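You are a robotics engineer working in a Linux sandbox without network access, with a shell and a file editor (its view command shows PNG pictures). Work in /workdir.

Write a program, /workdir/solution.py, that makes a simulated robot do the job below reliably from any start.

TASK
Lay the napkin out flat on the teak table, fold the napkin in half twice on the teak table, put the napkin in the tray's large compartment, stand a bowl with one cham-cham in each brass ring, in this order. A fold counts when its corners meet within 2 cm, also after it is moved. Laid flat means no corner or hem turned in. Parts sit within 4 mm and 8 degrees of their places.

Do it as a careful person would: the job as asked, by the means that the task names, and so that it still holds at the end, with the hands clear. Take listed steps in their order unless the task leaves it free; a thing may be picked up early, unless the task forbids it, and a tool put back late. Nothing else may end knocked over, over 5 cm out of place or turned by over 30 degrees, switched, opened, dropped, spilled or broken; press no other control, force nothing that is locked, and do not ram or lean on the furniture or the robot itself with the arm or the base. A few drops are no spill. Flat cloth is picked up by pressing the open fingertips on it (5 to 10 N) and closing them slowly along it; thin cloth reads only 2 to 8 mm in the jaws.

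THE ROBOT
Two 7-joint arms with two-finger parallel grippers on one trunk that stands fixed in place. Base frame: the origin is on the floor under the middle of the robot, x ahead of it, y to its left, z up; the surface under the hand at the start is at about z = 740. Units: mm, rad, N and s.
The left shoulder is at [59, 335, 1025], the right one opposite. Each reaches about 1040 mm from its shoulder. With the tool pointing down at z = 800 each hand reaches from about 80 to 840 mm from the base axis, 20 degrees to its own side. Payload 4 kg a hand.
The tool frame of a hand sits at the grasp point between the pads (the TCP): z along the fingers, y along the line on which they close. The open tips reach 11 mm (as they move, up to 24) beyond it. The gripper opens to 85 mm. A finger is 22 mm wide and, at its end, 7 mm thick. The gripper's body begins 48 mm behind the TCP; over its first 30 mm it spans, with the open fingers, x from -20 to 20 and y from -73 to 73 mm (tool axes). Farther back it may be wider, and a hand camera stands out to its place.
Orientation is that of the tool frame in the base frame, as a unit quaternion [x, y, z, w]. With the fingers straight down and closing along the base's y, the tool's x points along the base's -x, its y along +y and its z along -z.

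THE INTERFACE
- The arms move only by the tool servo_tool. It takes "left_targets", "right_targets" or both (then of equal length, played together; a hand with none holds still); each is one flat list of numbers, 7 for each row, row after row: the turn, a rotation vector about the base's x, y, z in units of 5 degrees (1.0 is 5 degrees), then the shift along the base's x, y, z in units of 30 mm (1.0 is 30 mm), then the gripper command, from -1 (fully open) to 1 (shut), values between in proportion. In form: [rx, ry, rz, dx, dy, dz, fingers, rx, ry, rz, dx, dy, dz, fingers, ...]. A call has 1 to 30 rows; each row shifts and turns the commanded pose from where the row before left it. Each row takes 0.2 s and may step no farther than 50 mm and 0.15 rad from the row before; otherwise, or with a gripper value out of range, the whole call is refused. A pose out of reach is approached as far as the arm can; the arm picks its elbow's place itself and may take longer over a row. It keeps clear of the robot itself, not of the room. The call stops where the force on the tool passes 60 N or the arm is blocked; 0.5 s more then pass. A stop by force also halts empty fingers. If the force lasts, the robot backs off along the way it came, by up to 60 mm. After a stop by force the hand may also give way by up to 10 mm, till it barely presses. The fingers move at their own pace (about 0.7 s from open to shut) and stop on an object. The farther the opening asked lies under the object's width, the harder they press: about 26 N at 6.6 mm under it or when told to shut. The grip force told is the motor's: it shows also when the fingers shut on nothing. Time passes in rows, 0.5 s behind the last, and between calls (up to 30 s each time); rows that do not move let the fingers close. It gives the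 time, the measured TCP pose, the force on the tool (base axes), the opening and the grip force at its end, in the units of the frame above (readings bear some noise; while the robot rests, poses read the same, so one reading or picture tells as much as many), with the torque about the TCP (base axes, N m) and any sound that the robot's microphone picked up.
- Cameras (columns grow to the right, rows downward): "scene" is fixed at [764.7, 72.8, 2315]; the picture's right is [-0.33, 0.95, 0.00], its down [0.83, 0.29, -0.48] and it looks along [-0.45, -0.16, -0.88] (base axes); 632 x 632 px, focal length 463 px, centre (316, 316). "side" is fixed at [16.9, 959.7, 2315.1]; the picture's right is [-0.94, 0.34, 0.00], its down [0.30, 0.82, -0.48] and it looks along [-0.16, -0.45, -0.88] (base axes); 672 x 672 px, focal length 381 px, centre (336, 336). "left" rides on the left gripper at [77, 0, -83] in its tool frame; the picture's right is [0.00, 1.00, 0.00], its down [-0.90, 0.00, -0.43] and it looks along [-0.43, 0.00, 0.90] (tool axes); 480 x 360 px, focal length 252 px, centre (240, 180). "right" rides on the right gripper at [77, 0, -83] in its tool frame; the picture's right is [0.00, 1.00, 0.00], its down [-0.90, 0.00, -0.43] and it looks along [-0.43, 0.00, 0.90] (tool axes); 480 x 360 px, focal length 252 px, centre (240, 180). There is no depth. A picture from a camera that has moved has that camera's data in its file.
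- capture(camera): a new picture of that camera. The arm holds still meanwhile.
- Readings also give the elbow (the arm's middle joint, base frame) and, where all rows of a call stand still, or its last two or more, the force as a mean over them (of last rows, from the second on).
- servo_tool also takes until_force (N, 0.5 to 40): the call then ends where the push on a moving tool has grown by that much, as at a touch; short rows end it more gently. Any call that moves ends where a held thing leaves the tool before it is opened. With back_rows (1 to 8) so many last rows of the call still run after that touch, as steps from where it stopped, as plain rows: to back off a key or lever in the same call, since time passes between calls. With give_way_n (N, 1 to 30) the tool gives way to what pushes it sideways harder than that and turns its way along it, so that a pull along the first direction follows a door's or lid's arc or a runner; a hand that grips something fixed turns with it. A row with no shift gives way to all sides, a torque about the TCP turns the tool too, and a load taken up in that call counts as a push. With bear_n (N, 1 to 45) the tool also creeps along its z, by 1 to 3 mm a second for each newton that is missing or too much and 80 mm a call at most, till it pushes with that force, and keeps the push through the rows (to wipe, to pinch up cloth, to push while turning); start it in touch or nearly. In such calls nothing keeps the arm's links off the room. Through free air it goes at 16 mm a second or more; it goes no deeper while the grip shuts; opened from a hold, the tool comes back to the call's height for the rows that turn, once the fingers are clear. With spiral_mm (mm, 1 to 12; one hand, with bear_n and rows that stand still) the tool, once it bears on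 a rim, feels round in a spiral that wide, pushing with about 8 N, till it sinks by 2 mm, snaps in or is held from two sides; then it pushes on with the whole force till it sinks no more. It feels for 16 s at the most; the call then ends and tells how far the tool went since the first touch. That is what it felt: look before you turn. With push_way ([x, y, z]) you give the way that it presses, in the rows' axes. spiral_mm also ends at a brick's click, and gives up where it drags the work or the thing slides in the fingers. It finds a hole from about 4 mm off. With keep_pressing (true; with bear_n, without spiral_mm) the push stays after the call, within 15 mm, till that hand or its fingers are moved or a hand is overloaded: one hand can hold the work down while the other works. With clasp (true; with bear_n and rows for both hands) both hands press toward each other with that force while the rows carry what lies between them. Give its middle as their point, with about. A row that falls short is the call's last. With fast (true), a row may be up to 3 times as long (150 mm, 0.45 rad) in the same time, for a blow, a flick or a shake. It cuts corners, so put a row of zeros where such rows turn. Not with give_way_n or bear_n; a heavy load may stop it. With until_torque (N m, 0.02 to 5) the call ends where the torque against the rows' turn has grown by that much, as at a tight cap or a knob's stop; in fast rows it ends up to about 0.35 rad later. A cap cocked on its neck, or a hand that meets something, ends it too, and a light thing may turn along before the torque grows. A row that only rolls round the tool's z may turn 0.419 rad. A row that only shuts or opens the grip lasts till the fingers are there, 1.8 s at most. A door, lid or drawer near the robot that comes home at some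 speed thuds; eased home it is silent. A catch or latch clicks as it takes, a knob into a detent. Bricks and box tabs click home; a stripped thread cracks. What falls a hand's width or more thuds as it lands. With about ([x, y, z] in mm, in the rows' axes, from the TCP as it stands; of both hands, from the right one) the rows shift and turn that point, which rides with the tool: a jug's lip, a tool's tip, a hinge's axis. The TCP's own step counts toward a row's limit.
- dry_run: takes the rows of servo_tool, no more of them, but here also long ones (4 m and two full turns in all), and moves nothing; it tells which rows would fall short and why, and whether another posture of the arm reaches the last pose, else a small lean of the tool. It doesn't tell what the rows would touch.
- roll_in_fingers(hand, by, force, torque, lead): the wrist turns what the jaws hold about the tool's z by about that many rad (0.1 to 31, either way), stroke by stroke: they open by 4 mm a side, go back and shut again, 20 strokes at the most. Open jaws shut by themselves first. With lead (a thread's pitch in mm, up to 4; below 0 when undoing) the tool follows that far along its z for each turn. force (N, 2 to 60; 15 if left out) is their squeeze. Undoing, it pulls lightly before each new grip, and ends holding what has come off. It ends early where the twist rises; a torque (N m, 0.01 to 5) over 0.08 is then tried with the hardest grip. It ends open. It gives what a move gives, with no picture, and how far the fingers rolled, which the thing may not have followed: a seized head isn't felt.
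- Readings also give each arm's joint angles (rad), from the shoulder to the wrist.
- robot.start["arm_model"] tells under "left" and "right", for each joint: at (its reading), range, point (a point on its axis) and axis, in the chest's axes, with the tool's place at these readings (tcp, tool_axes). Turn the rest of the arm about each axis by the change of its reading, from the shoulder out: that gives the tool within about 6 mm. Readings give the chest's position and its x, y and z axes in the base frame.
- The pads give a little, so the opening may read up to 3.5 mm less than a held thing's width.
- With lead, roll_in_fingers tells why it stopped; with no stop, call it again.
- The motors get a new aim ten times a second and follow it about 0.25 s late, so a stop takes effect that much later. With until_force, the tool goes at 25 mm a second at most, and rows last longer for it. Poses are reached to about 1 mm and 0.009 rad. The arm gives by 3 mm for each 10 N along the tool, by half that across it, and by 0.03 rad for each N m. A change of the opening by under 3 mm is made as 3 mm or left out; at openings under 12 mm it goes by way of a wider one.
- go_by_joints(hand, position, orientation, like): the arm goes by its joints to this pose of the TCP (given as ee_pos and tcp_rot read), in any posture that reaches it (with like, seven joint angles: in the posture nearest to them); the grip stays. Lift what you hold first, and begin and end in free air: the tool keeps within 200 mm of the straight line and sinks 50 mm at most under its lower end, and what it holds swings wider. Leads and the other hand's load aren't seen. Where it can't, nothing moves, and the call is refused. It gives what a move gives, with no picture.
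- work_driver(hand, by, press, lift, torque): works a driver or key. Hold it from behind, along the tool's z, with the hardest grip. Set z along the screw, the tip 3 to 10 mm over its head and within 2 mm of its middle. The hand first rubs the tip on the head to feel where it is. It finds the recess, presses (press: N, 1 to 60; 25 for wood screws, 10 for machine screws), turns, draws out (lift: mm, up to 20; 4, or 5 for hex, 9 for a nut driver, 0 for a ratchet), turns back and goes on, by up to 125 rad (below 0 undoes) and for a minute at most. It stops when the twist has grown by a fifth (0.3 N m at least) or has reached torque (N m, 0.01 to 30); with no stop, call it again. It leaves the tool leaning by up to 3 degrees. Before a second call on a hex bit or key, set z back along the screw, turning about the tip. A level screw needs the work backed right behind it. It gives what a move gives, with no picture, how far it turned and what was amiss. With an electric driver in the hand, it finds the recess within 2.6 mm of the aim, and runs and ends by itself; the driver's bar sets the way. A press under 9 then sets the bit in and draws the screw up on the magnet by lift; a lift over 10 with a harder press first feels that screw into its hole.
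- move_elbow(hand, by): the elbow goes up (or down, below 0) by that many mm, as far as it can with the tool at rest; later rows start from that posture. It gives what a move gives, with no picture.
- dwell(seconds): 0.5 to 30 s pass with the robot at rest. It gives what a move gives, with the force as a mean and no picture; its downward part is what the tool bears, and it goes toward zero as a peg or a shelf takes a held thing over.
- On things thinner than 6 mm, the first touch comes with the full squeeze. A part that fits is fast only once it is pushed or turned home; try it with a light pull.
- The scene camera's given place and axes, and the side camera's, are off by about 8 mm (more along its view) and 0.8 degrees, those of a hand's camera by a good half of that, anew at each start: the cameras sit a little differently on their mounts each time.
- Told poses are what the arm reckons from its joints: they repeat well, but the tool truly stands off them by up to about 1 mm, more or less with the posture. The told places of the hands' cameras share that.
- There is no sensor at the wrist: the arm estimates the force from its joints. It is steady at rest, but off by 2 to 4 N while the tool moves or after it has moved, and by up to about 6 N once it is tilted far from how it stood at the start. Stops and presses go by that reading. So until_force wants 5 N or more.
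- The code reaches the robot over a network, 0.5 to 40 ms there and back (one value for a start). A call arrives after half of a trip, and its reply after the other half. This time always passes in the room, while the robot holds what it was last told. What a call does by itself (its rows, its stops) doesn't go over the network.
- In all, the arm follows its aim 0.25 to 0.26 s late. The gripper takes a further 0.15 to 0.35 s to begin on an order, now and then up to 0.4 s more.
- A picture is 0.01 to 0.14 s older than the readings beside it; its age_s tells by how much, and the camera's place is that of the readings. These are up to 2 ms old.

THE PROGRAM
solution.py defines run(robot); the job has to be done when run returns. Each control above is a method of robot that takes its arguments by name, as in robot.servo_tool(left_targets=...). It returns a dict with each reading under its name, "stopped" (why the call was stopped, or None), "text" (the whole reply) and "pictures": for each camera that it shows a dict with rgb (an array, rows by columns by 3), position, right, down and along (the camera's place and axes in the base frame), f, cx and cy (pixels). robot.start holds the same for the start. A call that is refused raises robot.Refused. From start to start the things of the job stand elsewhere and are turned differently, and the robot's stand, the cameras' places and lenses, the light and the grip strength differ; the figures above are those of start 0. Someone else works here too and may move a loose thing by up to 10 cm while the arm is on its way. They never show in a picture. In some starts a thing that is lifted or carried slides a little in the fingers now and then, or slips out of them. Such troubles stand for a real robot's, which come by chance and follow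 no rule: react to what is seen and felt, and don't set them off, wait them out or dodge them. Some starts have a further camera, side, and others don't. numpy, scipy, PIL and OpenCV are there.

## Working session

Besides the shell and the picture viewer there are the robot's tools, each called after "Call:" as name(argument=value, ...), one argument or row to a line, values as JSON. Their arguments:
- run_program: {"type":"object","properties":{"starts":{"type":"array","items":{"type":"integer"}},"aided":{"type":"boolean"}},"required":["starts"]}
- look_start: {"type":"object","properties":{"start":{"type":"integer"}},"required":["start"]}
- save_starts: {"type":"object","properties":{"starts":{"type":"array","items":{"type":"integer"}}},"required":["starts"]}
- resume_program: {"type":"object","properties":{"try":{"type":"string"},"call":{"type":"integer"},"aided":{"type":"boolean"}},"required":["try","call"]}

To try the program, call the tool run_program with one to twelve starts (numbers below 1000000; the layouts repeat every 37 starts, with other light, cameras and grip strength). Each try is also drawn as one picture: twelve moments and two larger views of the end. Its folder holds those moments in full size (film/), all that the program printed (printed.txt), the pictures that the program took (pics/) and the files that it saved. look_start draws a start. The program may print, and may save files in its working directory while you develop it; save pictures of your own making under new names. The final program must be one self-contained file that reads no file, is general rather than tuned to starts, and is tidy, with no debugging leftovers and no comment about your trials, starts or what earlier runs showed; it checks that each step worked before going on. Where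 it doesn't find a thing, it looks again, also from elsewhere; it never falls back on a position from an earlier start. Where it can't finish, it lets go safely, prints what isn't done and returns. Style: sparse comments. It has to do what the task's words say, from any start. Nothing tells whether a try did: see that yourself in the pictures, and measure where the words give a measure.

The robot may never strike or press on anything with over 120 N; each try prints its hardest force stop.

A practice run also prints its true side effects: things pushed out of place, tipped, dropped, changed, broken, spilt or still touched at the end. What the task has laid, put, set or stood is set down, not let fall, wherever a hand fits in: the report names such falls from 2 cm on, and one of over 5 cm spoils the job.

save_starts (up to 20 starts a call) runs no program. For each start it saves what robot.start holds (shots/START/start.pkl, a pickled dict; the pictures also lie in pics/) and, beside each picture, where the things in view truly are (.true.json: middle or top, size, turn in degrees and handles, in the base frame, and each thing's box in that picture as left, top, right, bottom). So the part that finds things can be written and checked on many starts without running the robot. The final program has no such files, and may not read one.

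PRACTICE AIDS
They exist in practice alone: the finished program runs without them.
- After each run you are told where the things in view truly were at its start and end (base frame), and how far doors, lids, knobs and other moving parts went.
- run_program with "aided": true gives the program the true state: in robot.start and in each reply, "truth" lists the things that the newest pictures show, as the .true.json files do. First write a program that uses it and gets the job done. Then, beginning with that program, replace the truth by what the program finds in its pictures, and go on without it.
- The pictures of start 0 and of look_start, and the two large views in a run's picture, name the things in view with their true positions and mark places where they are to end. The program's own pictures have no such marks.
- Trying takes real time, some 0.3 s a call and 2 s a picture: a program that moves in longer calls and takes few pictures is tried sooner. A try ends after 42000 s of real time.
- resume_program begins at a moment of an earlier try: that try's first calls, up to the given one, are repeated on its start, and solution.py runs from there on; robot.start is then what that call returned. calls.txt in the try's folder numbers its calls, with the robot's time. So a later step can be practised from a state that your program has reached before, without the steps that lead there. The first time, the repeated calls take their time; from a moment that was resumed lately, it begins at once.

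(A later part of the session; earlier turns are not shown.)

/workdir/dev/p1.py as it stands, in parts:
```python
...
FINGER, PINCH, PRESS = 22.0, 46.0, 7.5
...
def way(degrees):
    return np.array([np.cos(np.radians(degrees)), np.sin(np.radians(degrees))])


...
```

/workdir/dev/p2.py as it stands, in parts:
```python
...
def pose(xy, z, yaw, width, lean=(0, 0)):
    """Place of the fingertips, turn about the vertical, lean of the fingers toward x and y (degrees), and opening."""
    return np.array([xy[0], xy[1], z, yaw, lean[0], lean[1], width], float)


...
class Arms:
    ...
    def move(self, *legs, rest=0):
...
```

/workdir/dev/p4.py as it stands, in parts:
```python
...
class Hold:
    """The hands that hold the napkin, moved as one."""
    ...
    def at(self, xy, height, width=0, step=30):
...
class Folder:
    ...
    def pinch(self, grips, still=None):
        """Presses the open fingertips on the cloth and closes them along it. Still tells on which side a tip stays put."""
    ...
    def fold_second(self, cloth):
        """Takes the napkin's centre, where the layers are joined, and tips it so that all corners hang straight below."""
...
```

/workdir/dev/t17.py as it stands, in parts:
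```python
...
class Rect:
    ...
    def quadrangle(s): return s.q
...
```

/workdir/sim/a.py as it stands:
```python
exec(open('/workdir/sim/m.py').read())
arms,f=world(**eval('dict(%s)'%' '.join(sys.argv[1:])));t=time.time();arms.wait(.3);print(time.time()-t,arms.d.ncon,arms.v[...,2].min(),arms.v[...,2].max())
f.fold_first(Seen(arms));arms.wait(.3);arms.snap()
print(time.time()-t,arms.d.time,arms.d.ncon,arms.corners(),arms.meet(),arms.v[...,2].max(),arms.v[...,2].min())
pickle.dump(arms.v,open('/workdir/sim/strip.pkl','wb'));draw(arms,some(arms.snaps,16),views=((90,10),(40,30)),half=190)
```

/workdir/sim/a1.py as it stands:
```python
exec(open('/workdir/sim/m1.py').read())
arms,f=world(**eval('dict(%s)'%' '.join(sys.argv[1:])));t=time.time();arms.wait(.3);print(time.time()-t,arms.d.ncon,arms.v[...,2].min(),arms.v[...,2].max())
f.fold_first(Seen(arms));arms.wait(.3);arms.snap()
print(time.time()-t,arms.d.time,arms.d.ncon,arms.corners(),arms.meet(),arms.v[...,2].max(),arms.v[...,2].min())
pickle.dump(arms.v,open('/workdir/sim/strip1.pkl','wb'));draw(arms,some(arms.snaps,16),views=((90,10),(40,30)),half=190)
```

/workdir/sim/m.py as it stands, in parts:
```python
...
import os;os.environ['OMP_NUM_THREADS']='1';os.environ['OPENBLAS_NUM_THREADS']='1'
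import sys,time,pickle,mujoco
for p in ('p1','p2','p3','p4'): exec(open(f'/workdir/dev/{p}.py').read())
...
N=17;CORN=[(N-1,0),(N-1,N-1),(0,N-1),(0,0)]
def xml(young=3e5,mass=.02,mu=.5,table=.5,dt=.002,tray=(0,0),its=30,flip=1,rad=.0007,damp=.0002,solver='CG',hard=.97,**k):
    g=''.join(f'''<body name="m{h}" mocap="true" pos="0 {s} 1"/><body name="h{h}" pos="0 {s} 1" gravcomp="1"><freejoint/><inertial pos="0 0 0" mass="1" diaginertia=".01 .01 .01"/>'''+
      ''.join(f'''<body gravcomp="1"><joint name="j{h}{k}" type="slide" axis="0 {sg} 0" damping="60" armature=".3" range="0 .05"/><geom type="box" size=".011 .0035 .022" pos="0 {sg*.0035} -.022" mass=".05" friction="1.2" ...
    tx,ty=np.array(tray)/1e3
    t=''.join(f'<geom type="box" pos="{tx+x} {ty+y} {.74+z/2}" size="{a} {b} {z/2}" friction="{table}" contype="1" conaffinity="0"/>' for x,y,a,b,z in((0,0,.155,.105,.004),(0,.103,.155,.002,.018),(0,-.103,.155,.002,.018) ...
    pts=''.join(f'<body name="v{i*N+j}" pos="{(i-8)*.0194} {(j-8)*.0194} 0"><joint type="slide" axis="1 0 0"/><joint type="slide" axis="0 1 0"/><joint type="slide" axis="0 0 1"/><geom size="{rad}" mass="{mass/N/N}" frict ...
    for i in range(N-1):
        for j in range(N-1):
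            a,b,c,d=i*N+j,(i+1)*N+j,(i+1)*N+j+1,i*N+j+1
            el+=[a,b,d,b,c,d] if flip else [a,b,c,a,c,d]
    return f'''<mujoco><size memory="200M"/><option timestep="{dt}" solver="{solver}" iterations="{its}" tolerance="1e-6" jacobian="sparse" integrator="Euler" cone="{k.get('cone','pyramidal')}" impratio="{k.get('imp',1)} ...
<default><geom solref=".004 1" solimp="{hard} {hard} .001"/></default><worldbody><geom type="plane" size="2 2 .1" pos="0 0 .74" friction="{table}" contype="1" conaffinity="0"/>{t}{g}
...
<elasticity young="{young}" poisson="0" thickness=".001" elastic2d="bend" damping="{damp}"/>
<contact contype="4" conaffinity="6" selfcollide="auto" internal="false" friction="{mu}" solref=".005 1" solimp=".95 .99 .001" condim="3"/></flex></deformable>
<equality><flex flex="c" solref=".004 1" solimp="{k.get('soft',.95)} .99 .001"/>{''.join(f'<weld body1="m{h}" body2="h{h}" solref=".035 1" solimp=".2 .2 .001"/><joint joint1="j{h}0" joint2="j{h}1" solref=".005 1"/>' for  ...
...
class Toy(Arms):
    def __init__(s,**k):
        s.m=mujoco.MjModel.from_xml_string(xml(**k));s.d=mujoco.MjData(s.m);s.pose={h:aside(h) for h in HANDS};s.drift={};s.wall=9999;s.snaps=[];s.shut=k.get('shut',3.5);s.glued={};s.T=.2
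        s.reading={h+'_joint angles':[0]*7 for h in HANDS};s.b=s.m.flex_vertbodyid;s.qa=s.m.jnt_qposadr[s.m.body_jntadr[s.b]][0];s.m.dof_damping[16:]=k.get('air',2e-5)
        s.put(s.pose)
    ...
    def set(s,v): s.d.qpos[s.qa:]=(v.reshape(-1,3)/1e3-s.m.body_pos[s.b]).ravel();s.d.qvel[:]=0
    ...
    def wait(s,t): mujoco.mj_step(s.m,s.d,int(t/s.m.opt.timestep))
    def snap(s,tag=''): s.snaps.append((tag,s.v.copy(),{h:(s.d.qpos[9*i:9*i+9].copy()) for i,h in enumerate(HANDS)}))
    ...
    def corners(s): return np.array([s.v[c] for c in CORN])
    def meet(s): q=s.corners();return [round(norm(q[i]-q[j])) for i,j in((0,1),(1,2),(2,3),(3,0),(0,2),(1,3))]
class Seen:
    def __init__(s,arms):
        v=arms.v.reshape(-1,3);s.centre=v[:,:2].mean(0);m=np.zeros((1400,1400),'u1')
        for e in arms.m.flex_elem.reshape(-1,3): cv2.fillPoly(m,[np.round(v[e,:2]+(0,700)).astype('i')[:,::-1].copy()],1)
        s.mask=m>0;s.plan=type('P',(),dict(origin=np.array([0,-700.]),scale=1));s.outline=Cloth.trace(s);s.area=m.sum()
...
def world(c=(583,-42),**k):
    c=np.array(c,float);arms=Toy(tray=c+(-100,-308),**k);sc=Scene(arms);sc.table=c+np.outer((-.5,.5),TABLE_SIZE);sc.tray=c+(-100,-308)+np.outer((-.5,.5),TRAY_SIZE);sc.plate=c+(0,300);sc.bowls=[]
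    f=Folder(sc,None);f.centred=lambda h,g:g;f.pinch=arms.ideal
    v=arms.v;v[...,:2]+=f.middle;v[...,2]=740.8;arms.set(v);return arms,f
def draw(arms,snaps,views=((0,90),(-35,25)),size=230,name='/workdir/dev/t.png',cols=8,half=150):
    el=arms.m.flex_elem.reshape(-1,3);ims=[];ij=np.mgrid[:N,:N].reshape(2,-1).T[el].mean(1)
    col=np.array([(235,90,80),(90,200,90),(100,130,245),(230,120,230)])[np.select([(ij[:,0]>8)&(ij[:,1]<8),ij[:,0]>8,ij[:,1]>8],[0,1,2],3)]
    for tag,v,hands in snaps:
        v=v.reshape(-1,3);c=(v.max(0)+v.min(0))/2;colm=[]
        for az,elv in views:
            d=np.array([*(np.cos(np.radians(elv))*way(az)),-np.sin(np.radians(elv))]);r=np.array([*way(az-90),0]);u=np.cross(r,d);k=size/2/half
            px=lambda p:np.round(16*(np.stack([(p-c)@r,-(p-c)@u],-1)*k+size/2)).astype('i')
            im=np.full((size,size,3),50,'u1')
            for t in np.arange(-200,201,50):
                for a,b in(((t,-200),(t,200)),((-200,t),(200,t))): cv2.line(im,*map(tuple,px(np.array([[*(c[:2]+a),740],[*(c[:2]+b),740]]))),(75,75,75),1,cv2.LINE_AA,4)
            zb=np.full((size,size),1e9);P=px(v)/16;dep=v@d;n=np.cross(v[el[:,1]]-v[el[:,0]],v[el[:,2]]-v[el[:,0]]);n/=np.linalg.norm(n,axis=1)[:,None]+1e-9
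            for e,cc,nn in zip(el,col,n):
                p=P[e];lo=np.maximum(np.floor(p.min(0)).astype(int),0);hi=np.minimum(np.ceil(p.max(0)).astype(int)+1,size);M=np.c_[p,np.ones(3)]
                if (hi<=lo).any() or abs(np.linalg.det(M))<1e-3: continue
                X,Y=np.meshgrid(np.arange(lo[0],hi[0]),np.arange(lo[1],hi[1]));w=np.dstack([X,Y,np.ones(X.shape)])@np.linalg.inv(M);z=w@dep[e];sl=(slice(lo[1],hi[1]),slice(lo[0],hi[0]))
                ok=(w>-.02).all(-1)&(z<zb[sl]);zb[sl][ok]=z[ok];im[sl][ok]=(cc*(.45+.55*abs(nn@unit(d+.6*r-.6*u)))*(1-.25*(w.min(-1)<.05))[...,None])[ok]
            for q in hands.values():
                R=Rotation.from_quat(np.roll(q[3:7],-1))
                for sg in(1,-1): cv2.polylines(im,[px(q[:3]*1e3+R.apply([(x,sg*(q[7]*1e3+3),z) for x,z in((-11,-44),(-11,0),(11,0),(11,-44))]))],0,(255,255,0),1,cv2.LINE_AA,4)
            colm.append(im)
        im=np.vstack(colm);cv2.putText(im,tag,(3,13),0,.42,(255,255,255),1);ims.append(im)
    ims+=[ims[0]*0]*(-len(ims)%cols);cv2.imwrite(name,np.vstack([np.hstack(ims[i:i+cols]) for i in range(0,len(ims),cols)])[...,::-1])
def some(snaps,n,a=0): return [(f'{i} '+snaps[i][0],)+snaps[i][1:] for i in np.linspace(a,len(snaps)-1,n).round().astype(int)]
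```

View /workdir/dev/t.png

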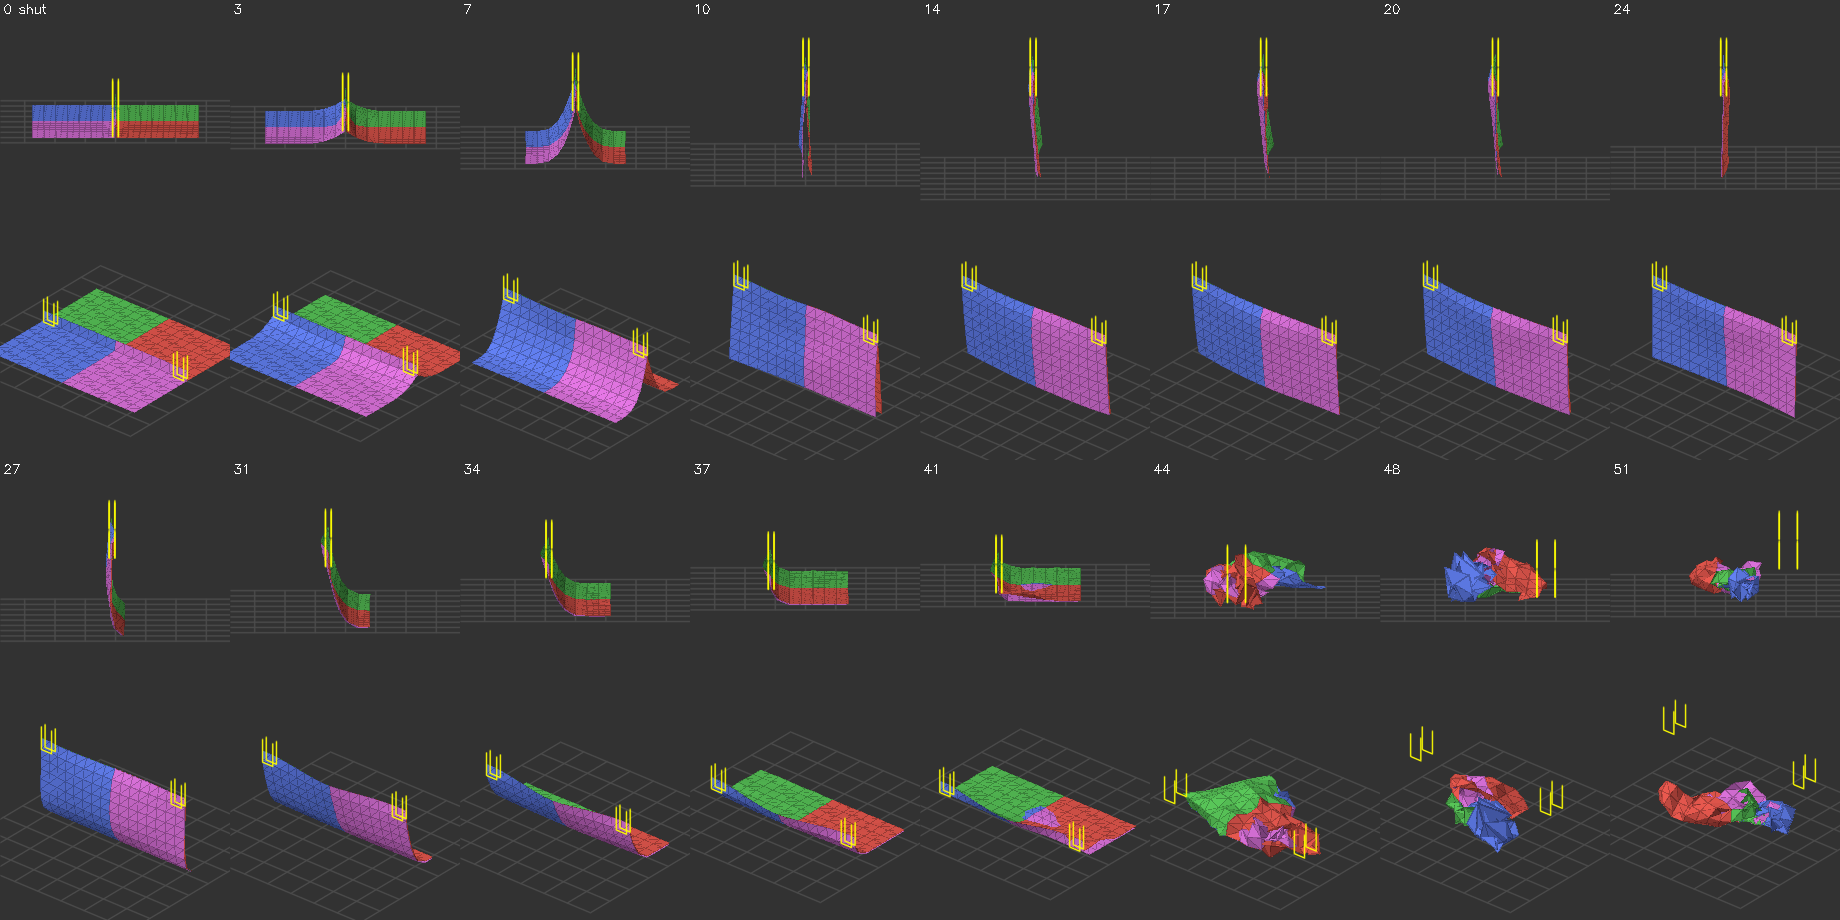

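```bash
cd /workdir; python3 - <<'E'
s=open('sim/m.py').read()
s=s.replace('''<contact contype="4" conaffinity="6" selfcollide="auto" internal="false" friction="{mu}" solref=".005 1" solimp=".95 .99 .001" condim="3"/></flex>''','''<contact contype="0" conaffinity="0" selfcollide="none" internal="false"/></flex>{patches}''')
s=s.replace('''    return f\'\'\'<mujoco>''','''    patches='';E=np.array(el).reshape(16,16,6);P=k.get('patch',4)
    for i in range(0,16,P):
        for j in range(0,16,P):
            u,inv=np.unique(E[i:i+P,j:j+P],return_inverse=True)
            patches+=f"""<flex name="p{i}_{j}" dim="2" body="{' '.join(f'v{x}' for x in u)}" vertex="{'0 0 0 '*len(u)}" element="{' '.join(map(str,inv.ravel()))}" radius="{rad}"><contact contype="4" conaffinity="6" selfcollide="auto" internal="false" friction="{mu}" solref=".006 1" solimp=".9 .95 .001" condim="3"/></flex>"""
    return f\'\'\'<mujoco>''')
s=s.replace("arms.m.flex_elem.reshape(-1,3)","arms.m.flex_elem.reshape(-1,3)[:512]").replace("s.b=s.m.flex_vertbodyid","s.b=s.m.flex_vertbodyid[:N*N]")
s=s.replace("name='/workdir/dev/t.png'","name='/workdir/dev/t%s.png'%os.environ.get('O','')").replace("k.get('air',2e-5)","k.get('air',2e-4)")
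open('sim/m.py','w').write(s)
s=open('sim/a.py').read().replace("'/workdir/sim/strip.pkl'","'/workdir/sim/strip%s.pkl'%os.environ.get('O','')");open('sim/a.py','w').write(s)
E
rm sim/m1.py sim/a1.py; timeout 550 python3 sim/a.py & O=1 timeout 500 python3 sim/a.py young=1e6; wait
```

```text
0.10021209716796875 289 740.6992653736769 740.6992653736778
9.85252571105957 12.600000000000877 223 [[415.7  64.5 760.1]
 [339.2 -55.9 750.5]
 [340.  -17.2 778.5]
 [411.   42.  748.2]] [143, 48, 97, 26, 113, 121] 859.645054315331 741.0546481357679
0.0964503288269043 289 740.6992588898617 740.699258889863
11.368177652359009 12.600000000000877 220 [[ 451.  -204.9  762.3]
 [ 268.    -8.4  789.8]
 [ 445.7   17.5  848. ]
 [ 416.4 -157.8  800.9]] [270, 189, 184, 70, 238, 211] 883.1469702120406 740.1019535955128WARNING: flex 'p0_0' is not rigid and has no equality constraints or passive forces
Element name 'p0_0', id 1, line 5

WARNING: flex 'p0_4' is not rigid and has no equality constraints or passive forces
Element name 'p0_4', id 2, line 5

WARNING: flex 'p0_8' is not rigid and has no equality constraints or passive forces
Element name 'p0_8', id 3, line 5

WARNING: flex 'p0_12' is not rigid and has no equality constraints or passive forces
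Element name 'p0_12', id 4, line 5

WARNING: flex 'p4_0' is not rigid and has no equality constraints or passive forces
Element name 'p4_0', id 5, line 5

WARNING: flex 'p4_4' is not rigid and has no equality constraints or passive forces
Element name 'p4_4', id 6, line 5

WARNING: flex 'p4_8' is not rigid and has no equality constraints or passive forces
Element name 'p4_8', id 7, line 5

WARNING: flex 'p4_12' is not rigid and has no equality constraints or passive forces
Element name 'p4_12', id 8, line 5

WARNING: flex 'p8_0' is not rigid and has no equality constraints or passive forces
Element name 'p8_0', id 9, line 5

WARNING: flex 'p8_4' is not rigid and has no equality constraints or passive forces
Element name 'p8_4', id 10, line 5

WARNING: flex 'p8_8' is not rigid and has no equality constraints or passive forces
Element name 'p8_8', id 11, line 5

WARNING: flex 'p8_12' is not rigid and has no equality constraints or passive forces
Element name 'p8_12', id 12, line 5

WARNING: flex 'p12_0' is not rigid and has no equality constraints or passive forces
Element name 'p12_0', id 13, line 5

WARNING: flex 'p12_4' is not rigid and has no equality constraints or passive forces
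Element name 'p12_4', id 14, line 5

WARNING: flex 'p12_8' is not rigid and has no equality constraints or passive forces
Element name 'p12_8', id 15, line 5

WARNING: flex 'p12_12' is not rigid and has no equality constraints or passive forces
Element name 'p12_12', id 16, line 5

WARNING: flex 'p0_0' is not rigid and has no equality constraints or passive forces
Element name 'p0_0', id 1, line 5

WARNING: flex 'p0_4' is not rigid and has no equality constraints or passive forces
Element name 'p0_4', id 2, line 5

WARNING: flex 'p0_8' is not rigid and has no equality constraints or passive forces
Element name 'p0_8', id 3, line 5

WARNING: flex 'p0_12' is not rigid and has no equality constraints or passive forces
Element name 'p0_12', id 4, line 5

WARNING: flex 'p4_0' is not rigid and has no equality constraints or passive forces
Element name 'p4_0', id 5, line 5

WARNING: flex 'p4_4' is not rigid and has no equality constraints or passive forces
Element name 'p4_4', id 6, line 5

WARNING: flex 'p4_8' is not rigid and has no equality constraints or passive forces
Element name 'p4_8', id 7, line 5

WARNING: flex 'p4_12' is not rigid and has no equality constraints or passive forces
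Element name 'p4_12', id 8, line 5

WARNING: flex 'p8_0' is not rigid and has no equality constraints or passive forces
Element name 'p8_0', id 9, line 5

WARNING: flex 'p8_4' is not rigid and has no equality constraints or passive forces
Element name 'p8_4', id 10, line 5

WARNING: flex 'p8_8' is not rigid and has no equality constraints or passive forces
Element name 'p8_8', id 11, line 5

WARNING: flex 'p8_12' is not rigid and has no equality constraints or passive forces
Element name 'p8_12', id 12, line 5

WARNING: flex 'p12_0' is not rigid and has no equality constraints or passive forces
Element name 'p12_0', id 13, line 5

WARNING: flex 'p12_4' is not rigid and has no equality constraints or passive forces
Element name 'p12_4', id 14, line 5

WARNING: flex 'p12_8' is not rigid and has no equality constraints or passive forces
Element name 'p12_8', id 15, line 5

WARNING: flex 'p12_12' is not rigid and has no equality constraints or passive forces
Element name 'p12_12', id 16, line 5
```

View /workdir/dev/t.png

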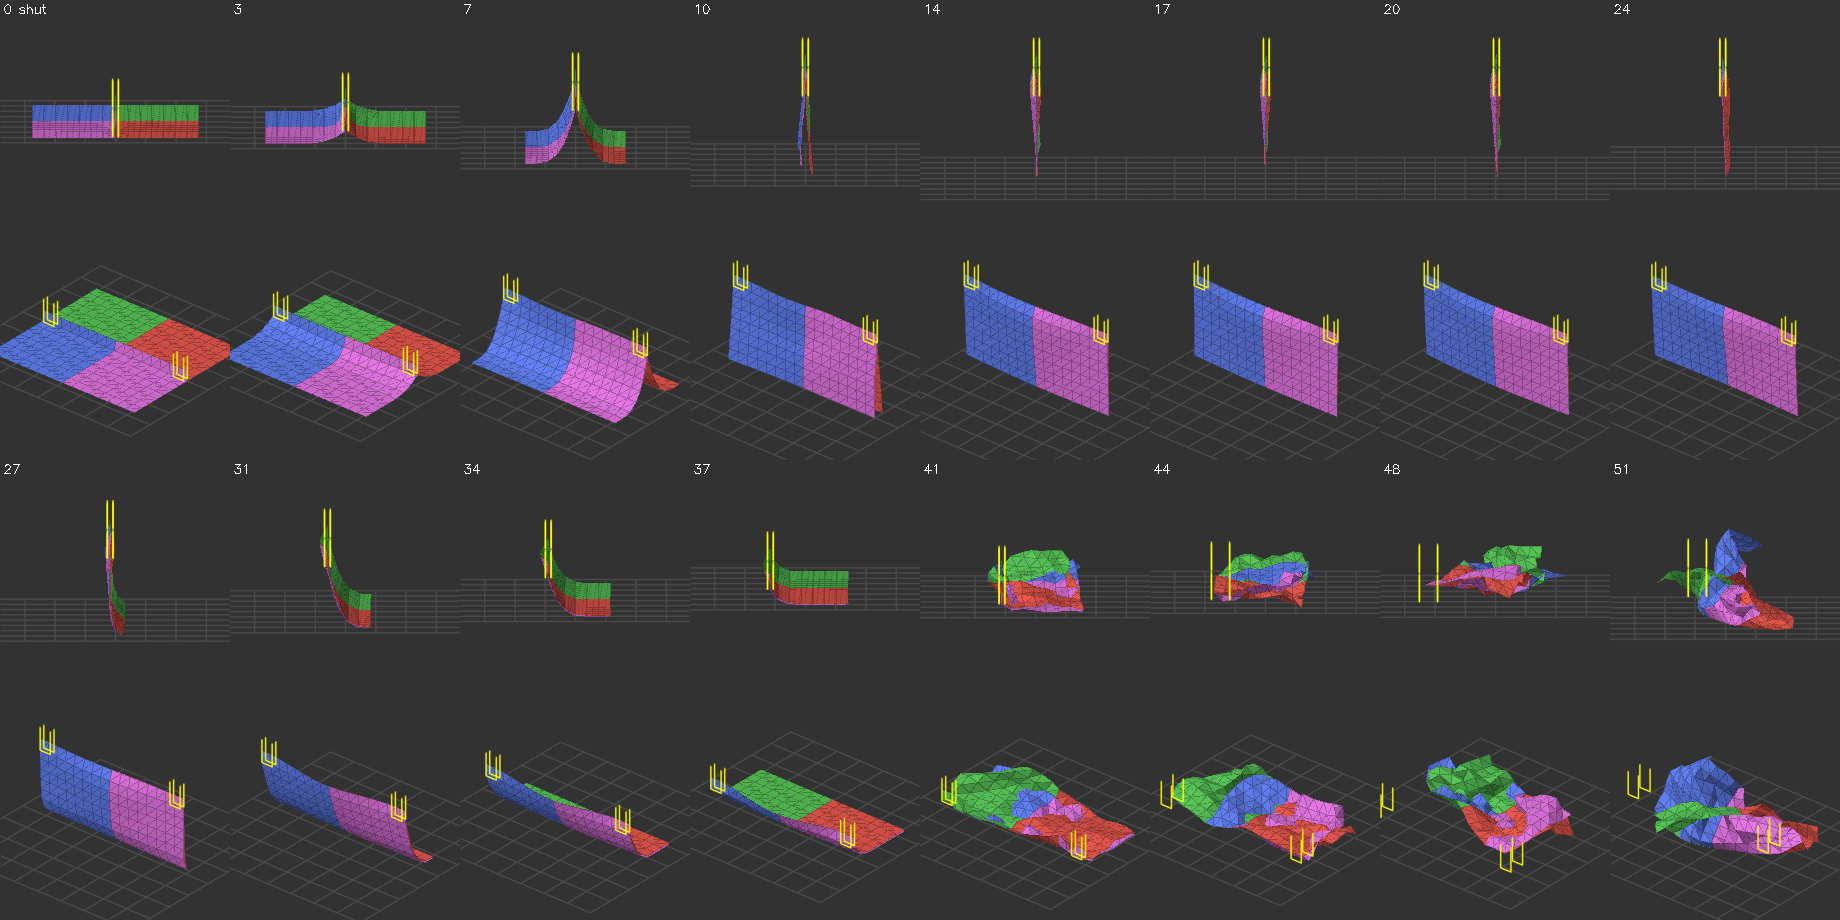

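```bash
cd /workdir; sed -i 's/^import sys,time,pickle,mujoco/import sys,time,pickle,mujoco,warnings;warnings.simplefilter("ignore");mujoco.set_mju_user_warning(lambda s:None)/' sim/m.py
(timeout 280 python3 sim/a.py dt=.001,its=100 2>&1 | tail -4 | tr '\n' ' '; echo A;  timeout 280 python3 sim/a.py rad=.0015,its=100 2>&1 | tail -4| tr '\n' ' '; echo C)& (O=1 timeout 280 python3 sim/a.py 'solver="Newton"' 2>&1 | tail -4| tr '\n' ' '; echo B;  O=1 timeout 280 python3 sim/a.py 'mu=.1,damp=0,its=100' 2>&1 | tail -4| tr '\n' ' '; echo D); wait
```

```text
38.172160387039185 12.599999999998456 728 [[ 504.4 -211.1  742.1]  [ 506.    99.3  742.1]  [ 506.2   99.2  740.7]  [ 504.6 -211.3  740.7]] [310, 1, 310, 1, 310, 311] 743.4831586714292 740.6977781262767 A
20.11802887916565 12.600000000000877 479 [[ 507.3 -189.3  744.5]  [ 449.2  116.5  744.4]  [ 487.5  106.7  741.5]  [ 508.3 -202.7  741.5]] [311, 40, 310, 14, 297, 325] 810.0037211406843 741.4500561343852 C
B
6.894038915634155 8.829999999999618 0 [[ 155.2 -155.2 4077.4]  [ 155.2  155.2 4077.4]  [-155.2  155.2 4077.4]  [-155.2 -155.2 4077.4]] [310, 310, 310, 310, 439, 439] 4077.39582042033 4077.39582042033 D
```

```bash
cd /workdir; (timeout 280 python3 sim/a.py dt=.001,its=100,young=3e6,damp=.00005 2>&1 | tail -4 | tr '\n' ' '; echo A)& (O=1 timeout 280 python3 sim/a.py dt=.001,its=100,young=1e7,damp=.00002 2>&1 | tail -4| tr '\n' ' '; echo B); wait; ls runs/055* runs/056* runs/057* runs/049* | grep cap_ | tr '\n' ' '; sed -n 1,40p dev/caps.py
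```

```text
15.742496490478516 12.599999999998456 64 [[ 457.2 -221.1  836.6]  [ 462.7   74.9  740.7]  [ 445.7  105.   740.7]  [ 475.4 -203.5  741.8]] [311, 35, 310, 98, 340, 279] 861.7045896755428 740.6593920924269 B
21.847366333007812 12.599999999998456 158 [[ 370.7 -240.2  741.4]  [ 448.8   61.   742.1]  [ 493.2  106.1  740.7]  [ 508.9 -204.   740.7]] [311, 63, 310, 143, 367, 272] 804.1969752523559 740.6770236931236 A
cap_000_left_look_at_napkin.pkl cap_001_right_look_at_napkin.pkl cap_002_left_centred.pkl cap_003_right_centred.pkl cap_004_right_.pkl cap_005_right_.pkl cap_006_right_.pkl cap_007_left_look_at_napkin.pkl cap_008_right_look_at_napkin.pkl cap_000_left_look_at_napkin.pkl cap_001_right_look_at_napkin.pkl cap_002_right_centred.pkl cap_003_left_.pkl cap_004_left_look_at_napkin.pkl cap_005_right_look_at_napkin.pkl cap_006_left_look_at_napkin.pkl cap_007_right_look_at_napkin.pkl cap_000_left_look_at_napkin.pkl cap_001_right_look_at_napkin.pkl cap_002_right_centred.pkl cap_003_left_.pkl cap_004_left_look_at_napkin.pkl cap_005_right_look_at_napkin.pkl cap_006_left_look_at_napkin.pkl cap_007_right_look_at_napkin.pkl cap_000_left_look_at_napkin.pkl cap_001_right_look_at_napkin.pkl cap_002_right_centred.pkl cap_003_left_.pkl cap_004_left_look_at_napkin.pkl cap_005_right_look_at_napkin.pkl cap_006_left_look_at_napkin.pkl cap_007_right_look_at_napkin.pkl import sys,pickle,glob,os,cv2,numpy as np
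def load(f):
    d=pickle.load(open(f,'rb'));h=os.path.basename(f).split('_')[2].split('.')[0];return d,h,d['pictures'][h]
def sheet(ims,cols,out='dev/t.png'):
    H=max(i.shape[0] for i in ims);W=max(i.shape[1] for i in ims);o=[]
    for i in ims:
        if i.ndim==2:i=np.dstack([i]*3)
        c=np.zeros((H,W,3),np.uint8);c[:i.shape[0],:i.shape[1]]=i;o.append(c)
    while len(o)%cols:o.append(np.zeros_like(o[0]))
    cv2.imwrite(out,np.vstack([np.hstack(o[i:i+cols]) for i in range(0,len(o),cols)])[...,::-1])
def label(im,t):
    im=np.ascontiguousarray(im).copy();cv2.putText(im,t,(3,14),0,.5,(255,255,0),1);return im
if __name__=='__main__':
    cols,sc=int(sys.argv[1]),float(sys.argv[2]);ims=[]
    for f in sys.argv[3:]:
        d,h,p=load(f);im=cv2.resize(p['rgb'],None,fx=sc,fy=sc,interpolation=cv2.INTER_AREA if sc<1 else cv2.INTER_CUBIC)
        ims.append(label(im,f.split('start')[1].split('/')[0]+' '+os.path.basename(f)[4:-4]))
    sheet(ims,cols)
```

```bash
cd /workdir; python3 dev/caps.py 3 1.3 runs/055*/cap_003* runs/056*/cap_003* runs/057*/cap_003* runs/056*/cap_002* runs/049*/cap_004* runs/049*/cap_005*; grep -h RESULT runs/05[567]*/log.txt
```

```text
RESULT hung [[40, 30, 38], [59, 59, 53], [61, 57, 43], [37, 43, 42]] [85.3, 2.8]
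RESULT laid [[72, 147, 0], [101, 153, 0], [93, 162, 0], [62, 160, 0]] [85.3, 2.8]
RESULT hung [[7, -1, 17], [3, 22, 25], [-8, 21, 18], [-3, 1, 17]] [85.3, 2.4]
RESULT laid [[12, 174, 0], [15, 179, 3], [5, 184, 1], [4, 179, 0]] [85.3, 2.8]
RESULT hung [[35, -4, 27], [8, 21, 39], [4, 20, 34], [23, 2, 29]] [85.3, 2.8]
RESULT laid [[51, 162, 0], [28, 166, 2], [22, 169, 0], [36, 166, 2]] [85.3, 2.8]
```

View /workdir/dev/t.png

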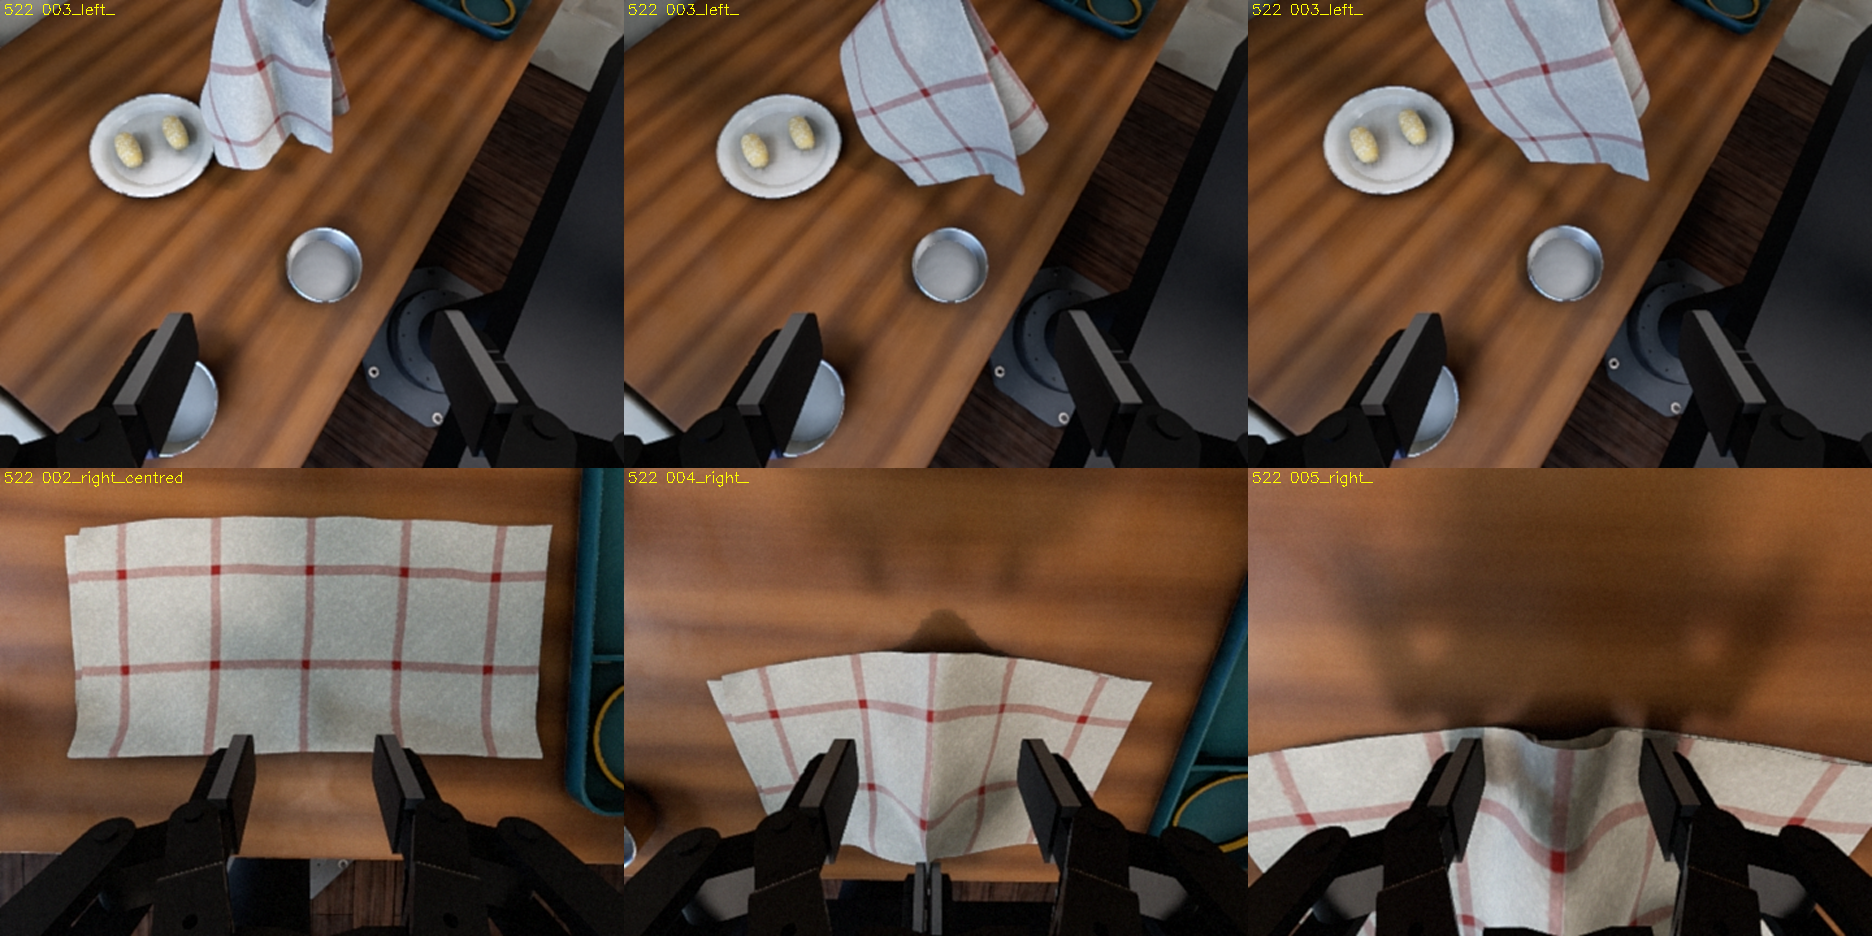

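```bash
cd /workdir; sed -i 's/dt=.002,tray=(0,0),its=30/dt=.001,tray=(0,0),its=100/; s/damp=.0002,solver/damp=.0001,solver/' sim/m.py
cat >> sim/m.py <<'E'
def strip(arms,f,up=14,shear=0,at=None):
    """the state after fold 1, made by hand"""
    v=arms.v;x0=f.front+25 if at is None else at
    for i in range(N):
        k=abs(i-8);top=i>8
        v[i,:,0]=x0+(0 if k==0 else np.sqrt(19.4**2-(up-(3 if top else 0))**2)+(k-1)*19.4)
        v[i,:,2]=740.75+(up if k==0 else 1.6*top+1.4*(top and k==1));v[i,:,1]-=shear*k/8*top
    arms.set(v);arms.wait(.6)
E
cat > sim/b.py <<'E'
exec(open('/workdir/sim/m.py').read())
out=[]
for lean,lean2,inset,hanging in((0,0,22,186),(22,-20,24,186)):
    arms,f=world(**eval('dict(%s)'%' '.join(sys.argv[1:])));t=time.time();strip(arms,f);print('strip',arms.v[6:11,8,[0,2]].round().tolist())
    nr,fr,fl,nl=Seen(arms).quadrangle();o=way(0);hand='right'
    grip=f.grip(hand,(nr+nl)/2+inset*o,-180,PINCH,lean*o);f.pinch({hand:grip})
    hold=Hold({hand:pose(grip,0,grip[3],0,lean2*o)});arms.move(hold.at(hold.centre+70*o,hanging+28,step=20),{'rows':4})
    print(sys.argv[1:],round(time.time()-t),(arms.corners()-(*arms.pose[hand][:2],741)).round().tolist());out+=some(arms.snaps,4,2)
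draw(arms,out,views=((-90,5),(-125,40)),half=130)
E
timeout 570 python3 sim/b.py young=1e6 2>&1 | tail -4 & O=1 timeout 570 python3 sim/b.py young=3e5 2>&1 | tail -4; wait; python3 -c "
import cv2,numpy as np;cv2.imwrite('dev/t.png',np.vstack([cv2.imread('dev/t.png'),cv2.imread('dev/t1.png')]))"
```

```text
strip [[386.0, 741.0], [366.0, 741.0], [347.0, 741.0], [366.0, 743.0], [386.0, 742.0]]
['young=1e6'] 35 [[129.0, -49.0, 86.0], [118.0, 21.0, 72.0], [119.0, 9.0, 66.0], [118.0, -23.0, 66.0]]
strip [[386.0, 741.0], [366.0, 741.0], [347.0, 741.0], [366.0, 743.0], [386.0, 742.0]]
['young=1e6'] 33 [[18.0, -41.0, 32.0], [9.0, 31.0, 29.0], [-4.0, 11.0, 26.0], [1.0, -11.0, 25.0]]
strip [[386.0, 741.0], [366.0, 741.0], [347.0, 741.0], [366.0, 743.0], [386.0, 742.0]]
['young=3e5'] 37 [[101.0, -9.0, 65.0], [104.0, 11.0, 63.0], [104.0, 9.0, 59.0], [101.0, -7.0, 58.0]]
strip [[386.0, 741.0], [366.0, 741.0], [347.0, 741.0], [366.0, 743.0], [386.0, 742.0]]
['young=3e5'] 36 [[20.0, -20.0, 29.0], [8.0, 13.0, 27.0], [-4.0, 2.0, 25.0], [2.0, -6.0, 25.0]]
```

View /workdir/dev/t.png

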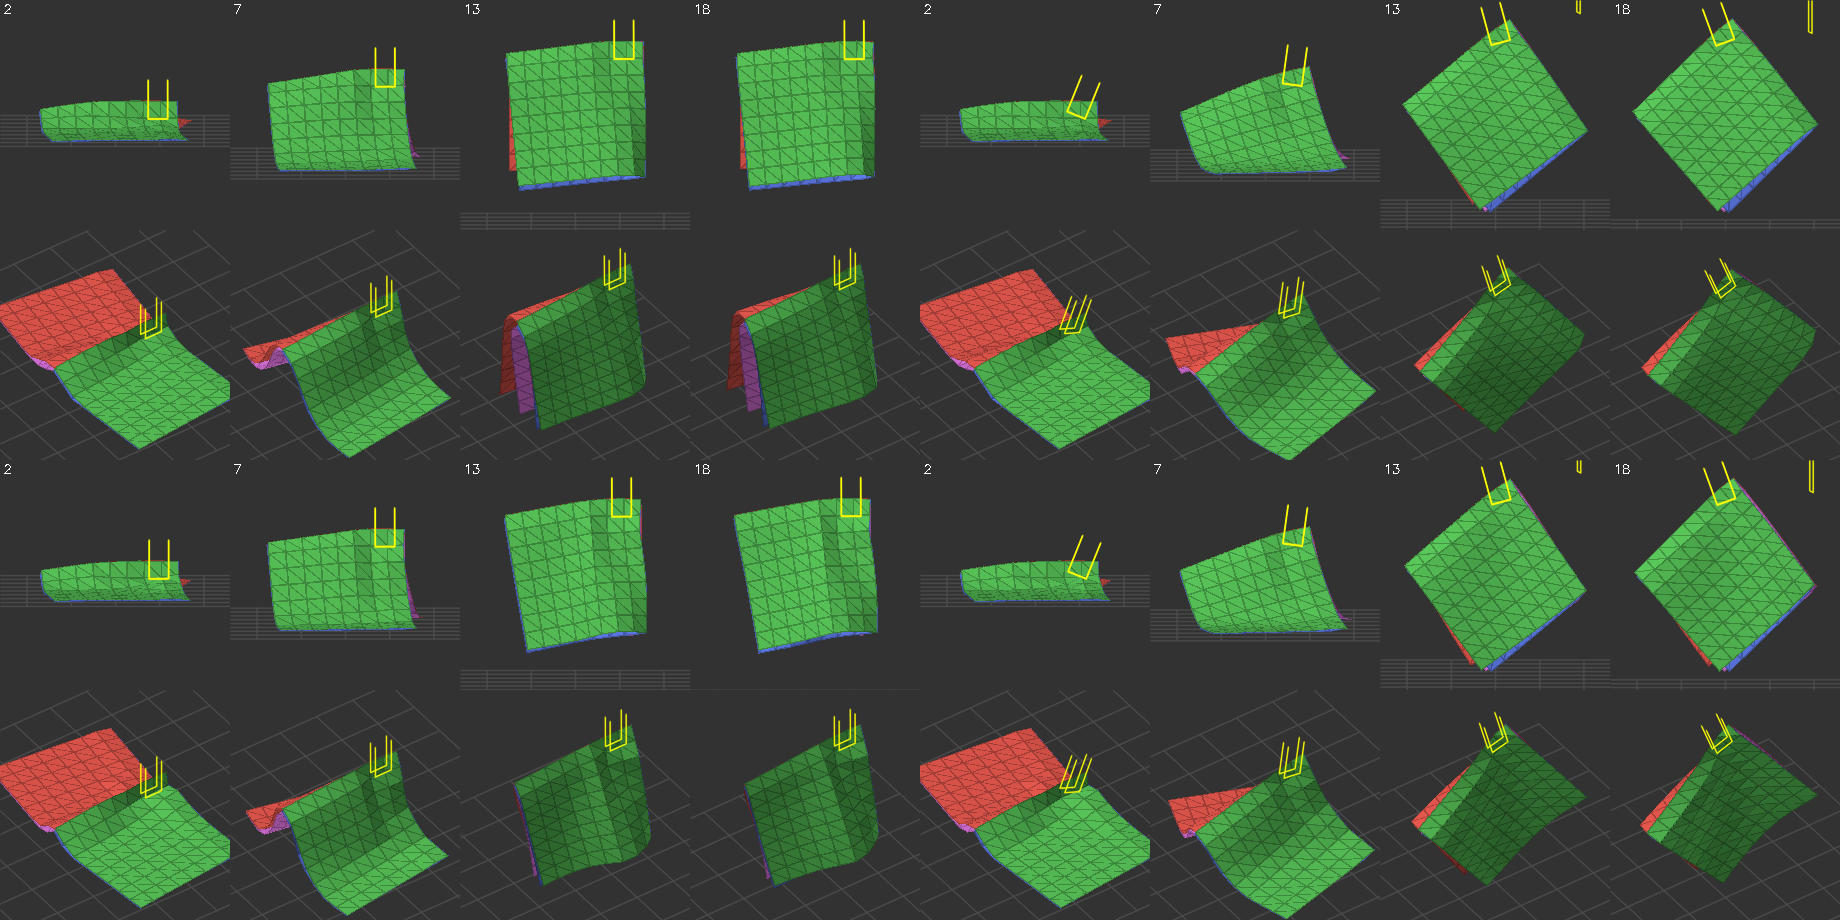

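```bash
cd /workdir; cat > sim/c.py <<'E'
exec(open('/workdir/sim/m.py').read())
arms,f=world(**eval('dict(%s)'%' '.join(sys.argv[1:])));t=time.time();strip(arms,f)
f.fold_second(Seen(arms));arms.wait(.3);arms.snap()
print(sys.argv[1:],round(time.time()-t),arms.meet(),arms.v[...,2].max().round());draw(arms,some(arms.snaps,8,12),views=((180,10),(-125,40)),half=130)
E
(timeout 280 python3 sim/b.py young=1e5,mu=.8 2>&1 | grep young; timeout 290 python3 sim/c.py young=1e5,mu=.8 2>&1 | tail -1) & (O=1 timeout 280 python3 sim/b.py young=4e4,mu=.8 2>&1 | grep young;O=1 timeout 290 python3 sim/c.py young=4e4,mu=.8 2>&1 | tail -1); wait; python3 -c "
import cv2,numpy as np;cv2.imwrite('dev/t.png',np.vstack([cv2.imread('dev/t.png'),cv2.imread('dev/t1.png')]))"
```

```text
['young=4e4,mu=.8'] 33 [[78.0, -31.0, 62.0], [58.0, -11.0, 56.0], [65.0, -31.0, 53.0], [58.0, -35.0, 54.0]]
['young=4e4,mu=.8'] 33 [[17.0, -12.0, 28.0], [7.0, 5.0, 27.0], [-2.0, -8.0, 26.0], [-2.0, -9.0, 25.0]]
['young=1e5,mu=.8'] 34 [[73.0, -22.0, 59.0], [56.0, -7.0, 56.0], [62.0, -24.0, 52.0], [65.0, -23.0, 52.0]]
['young=1e5,mu=.8'] 33 [[17.0, -11.0, 28.0], [8.0, 6.0, 27.0], [-1.0, -4.0, 26.0], [3.0, -6.0, 25.0]]
['young=4e4,mu=.8'] 77 [25, 44, 5, 22, 20, 47] 770.0
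['young=1e5,mu=.8'] 82 [21, 32, 2, 12, 11, 33] 773.0
```

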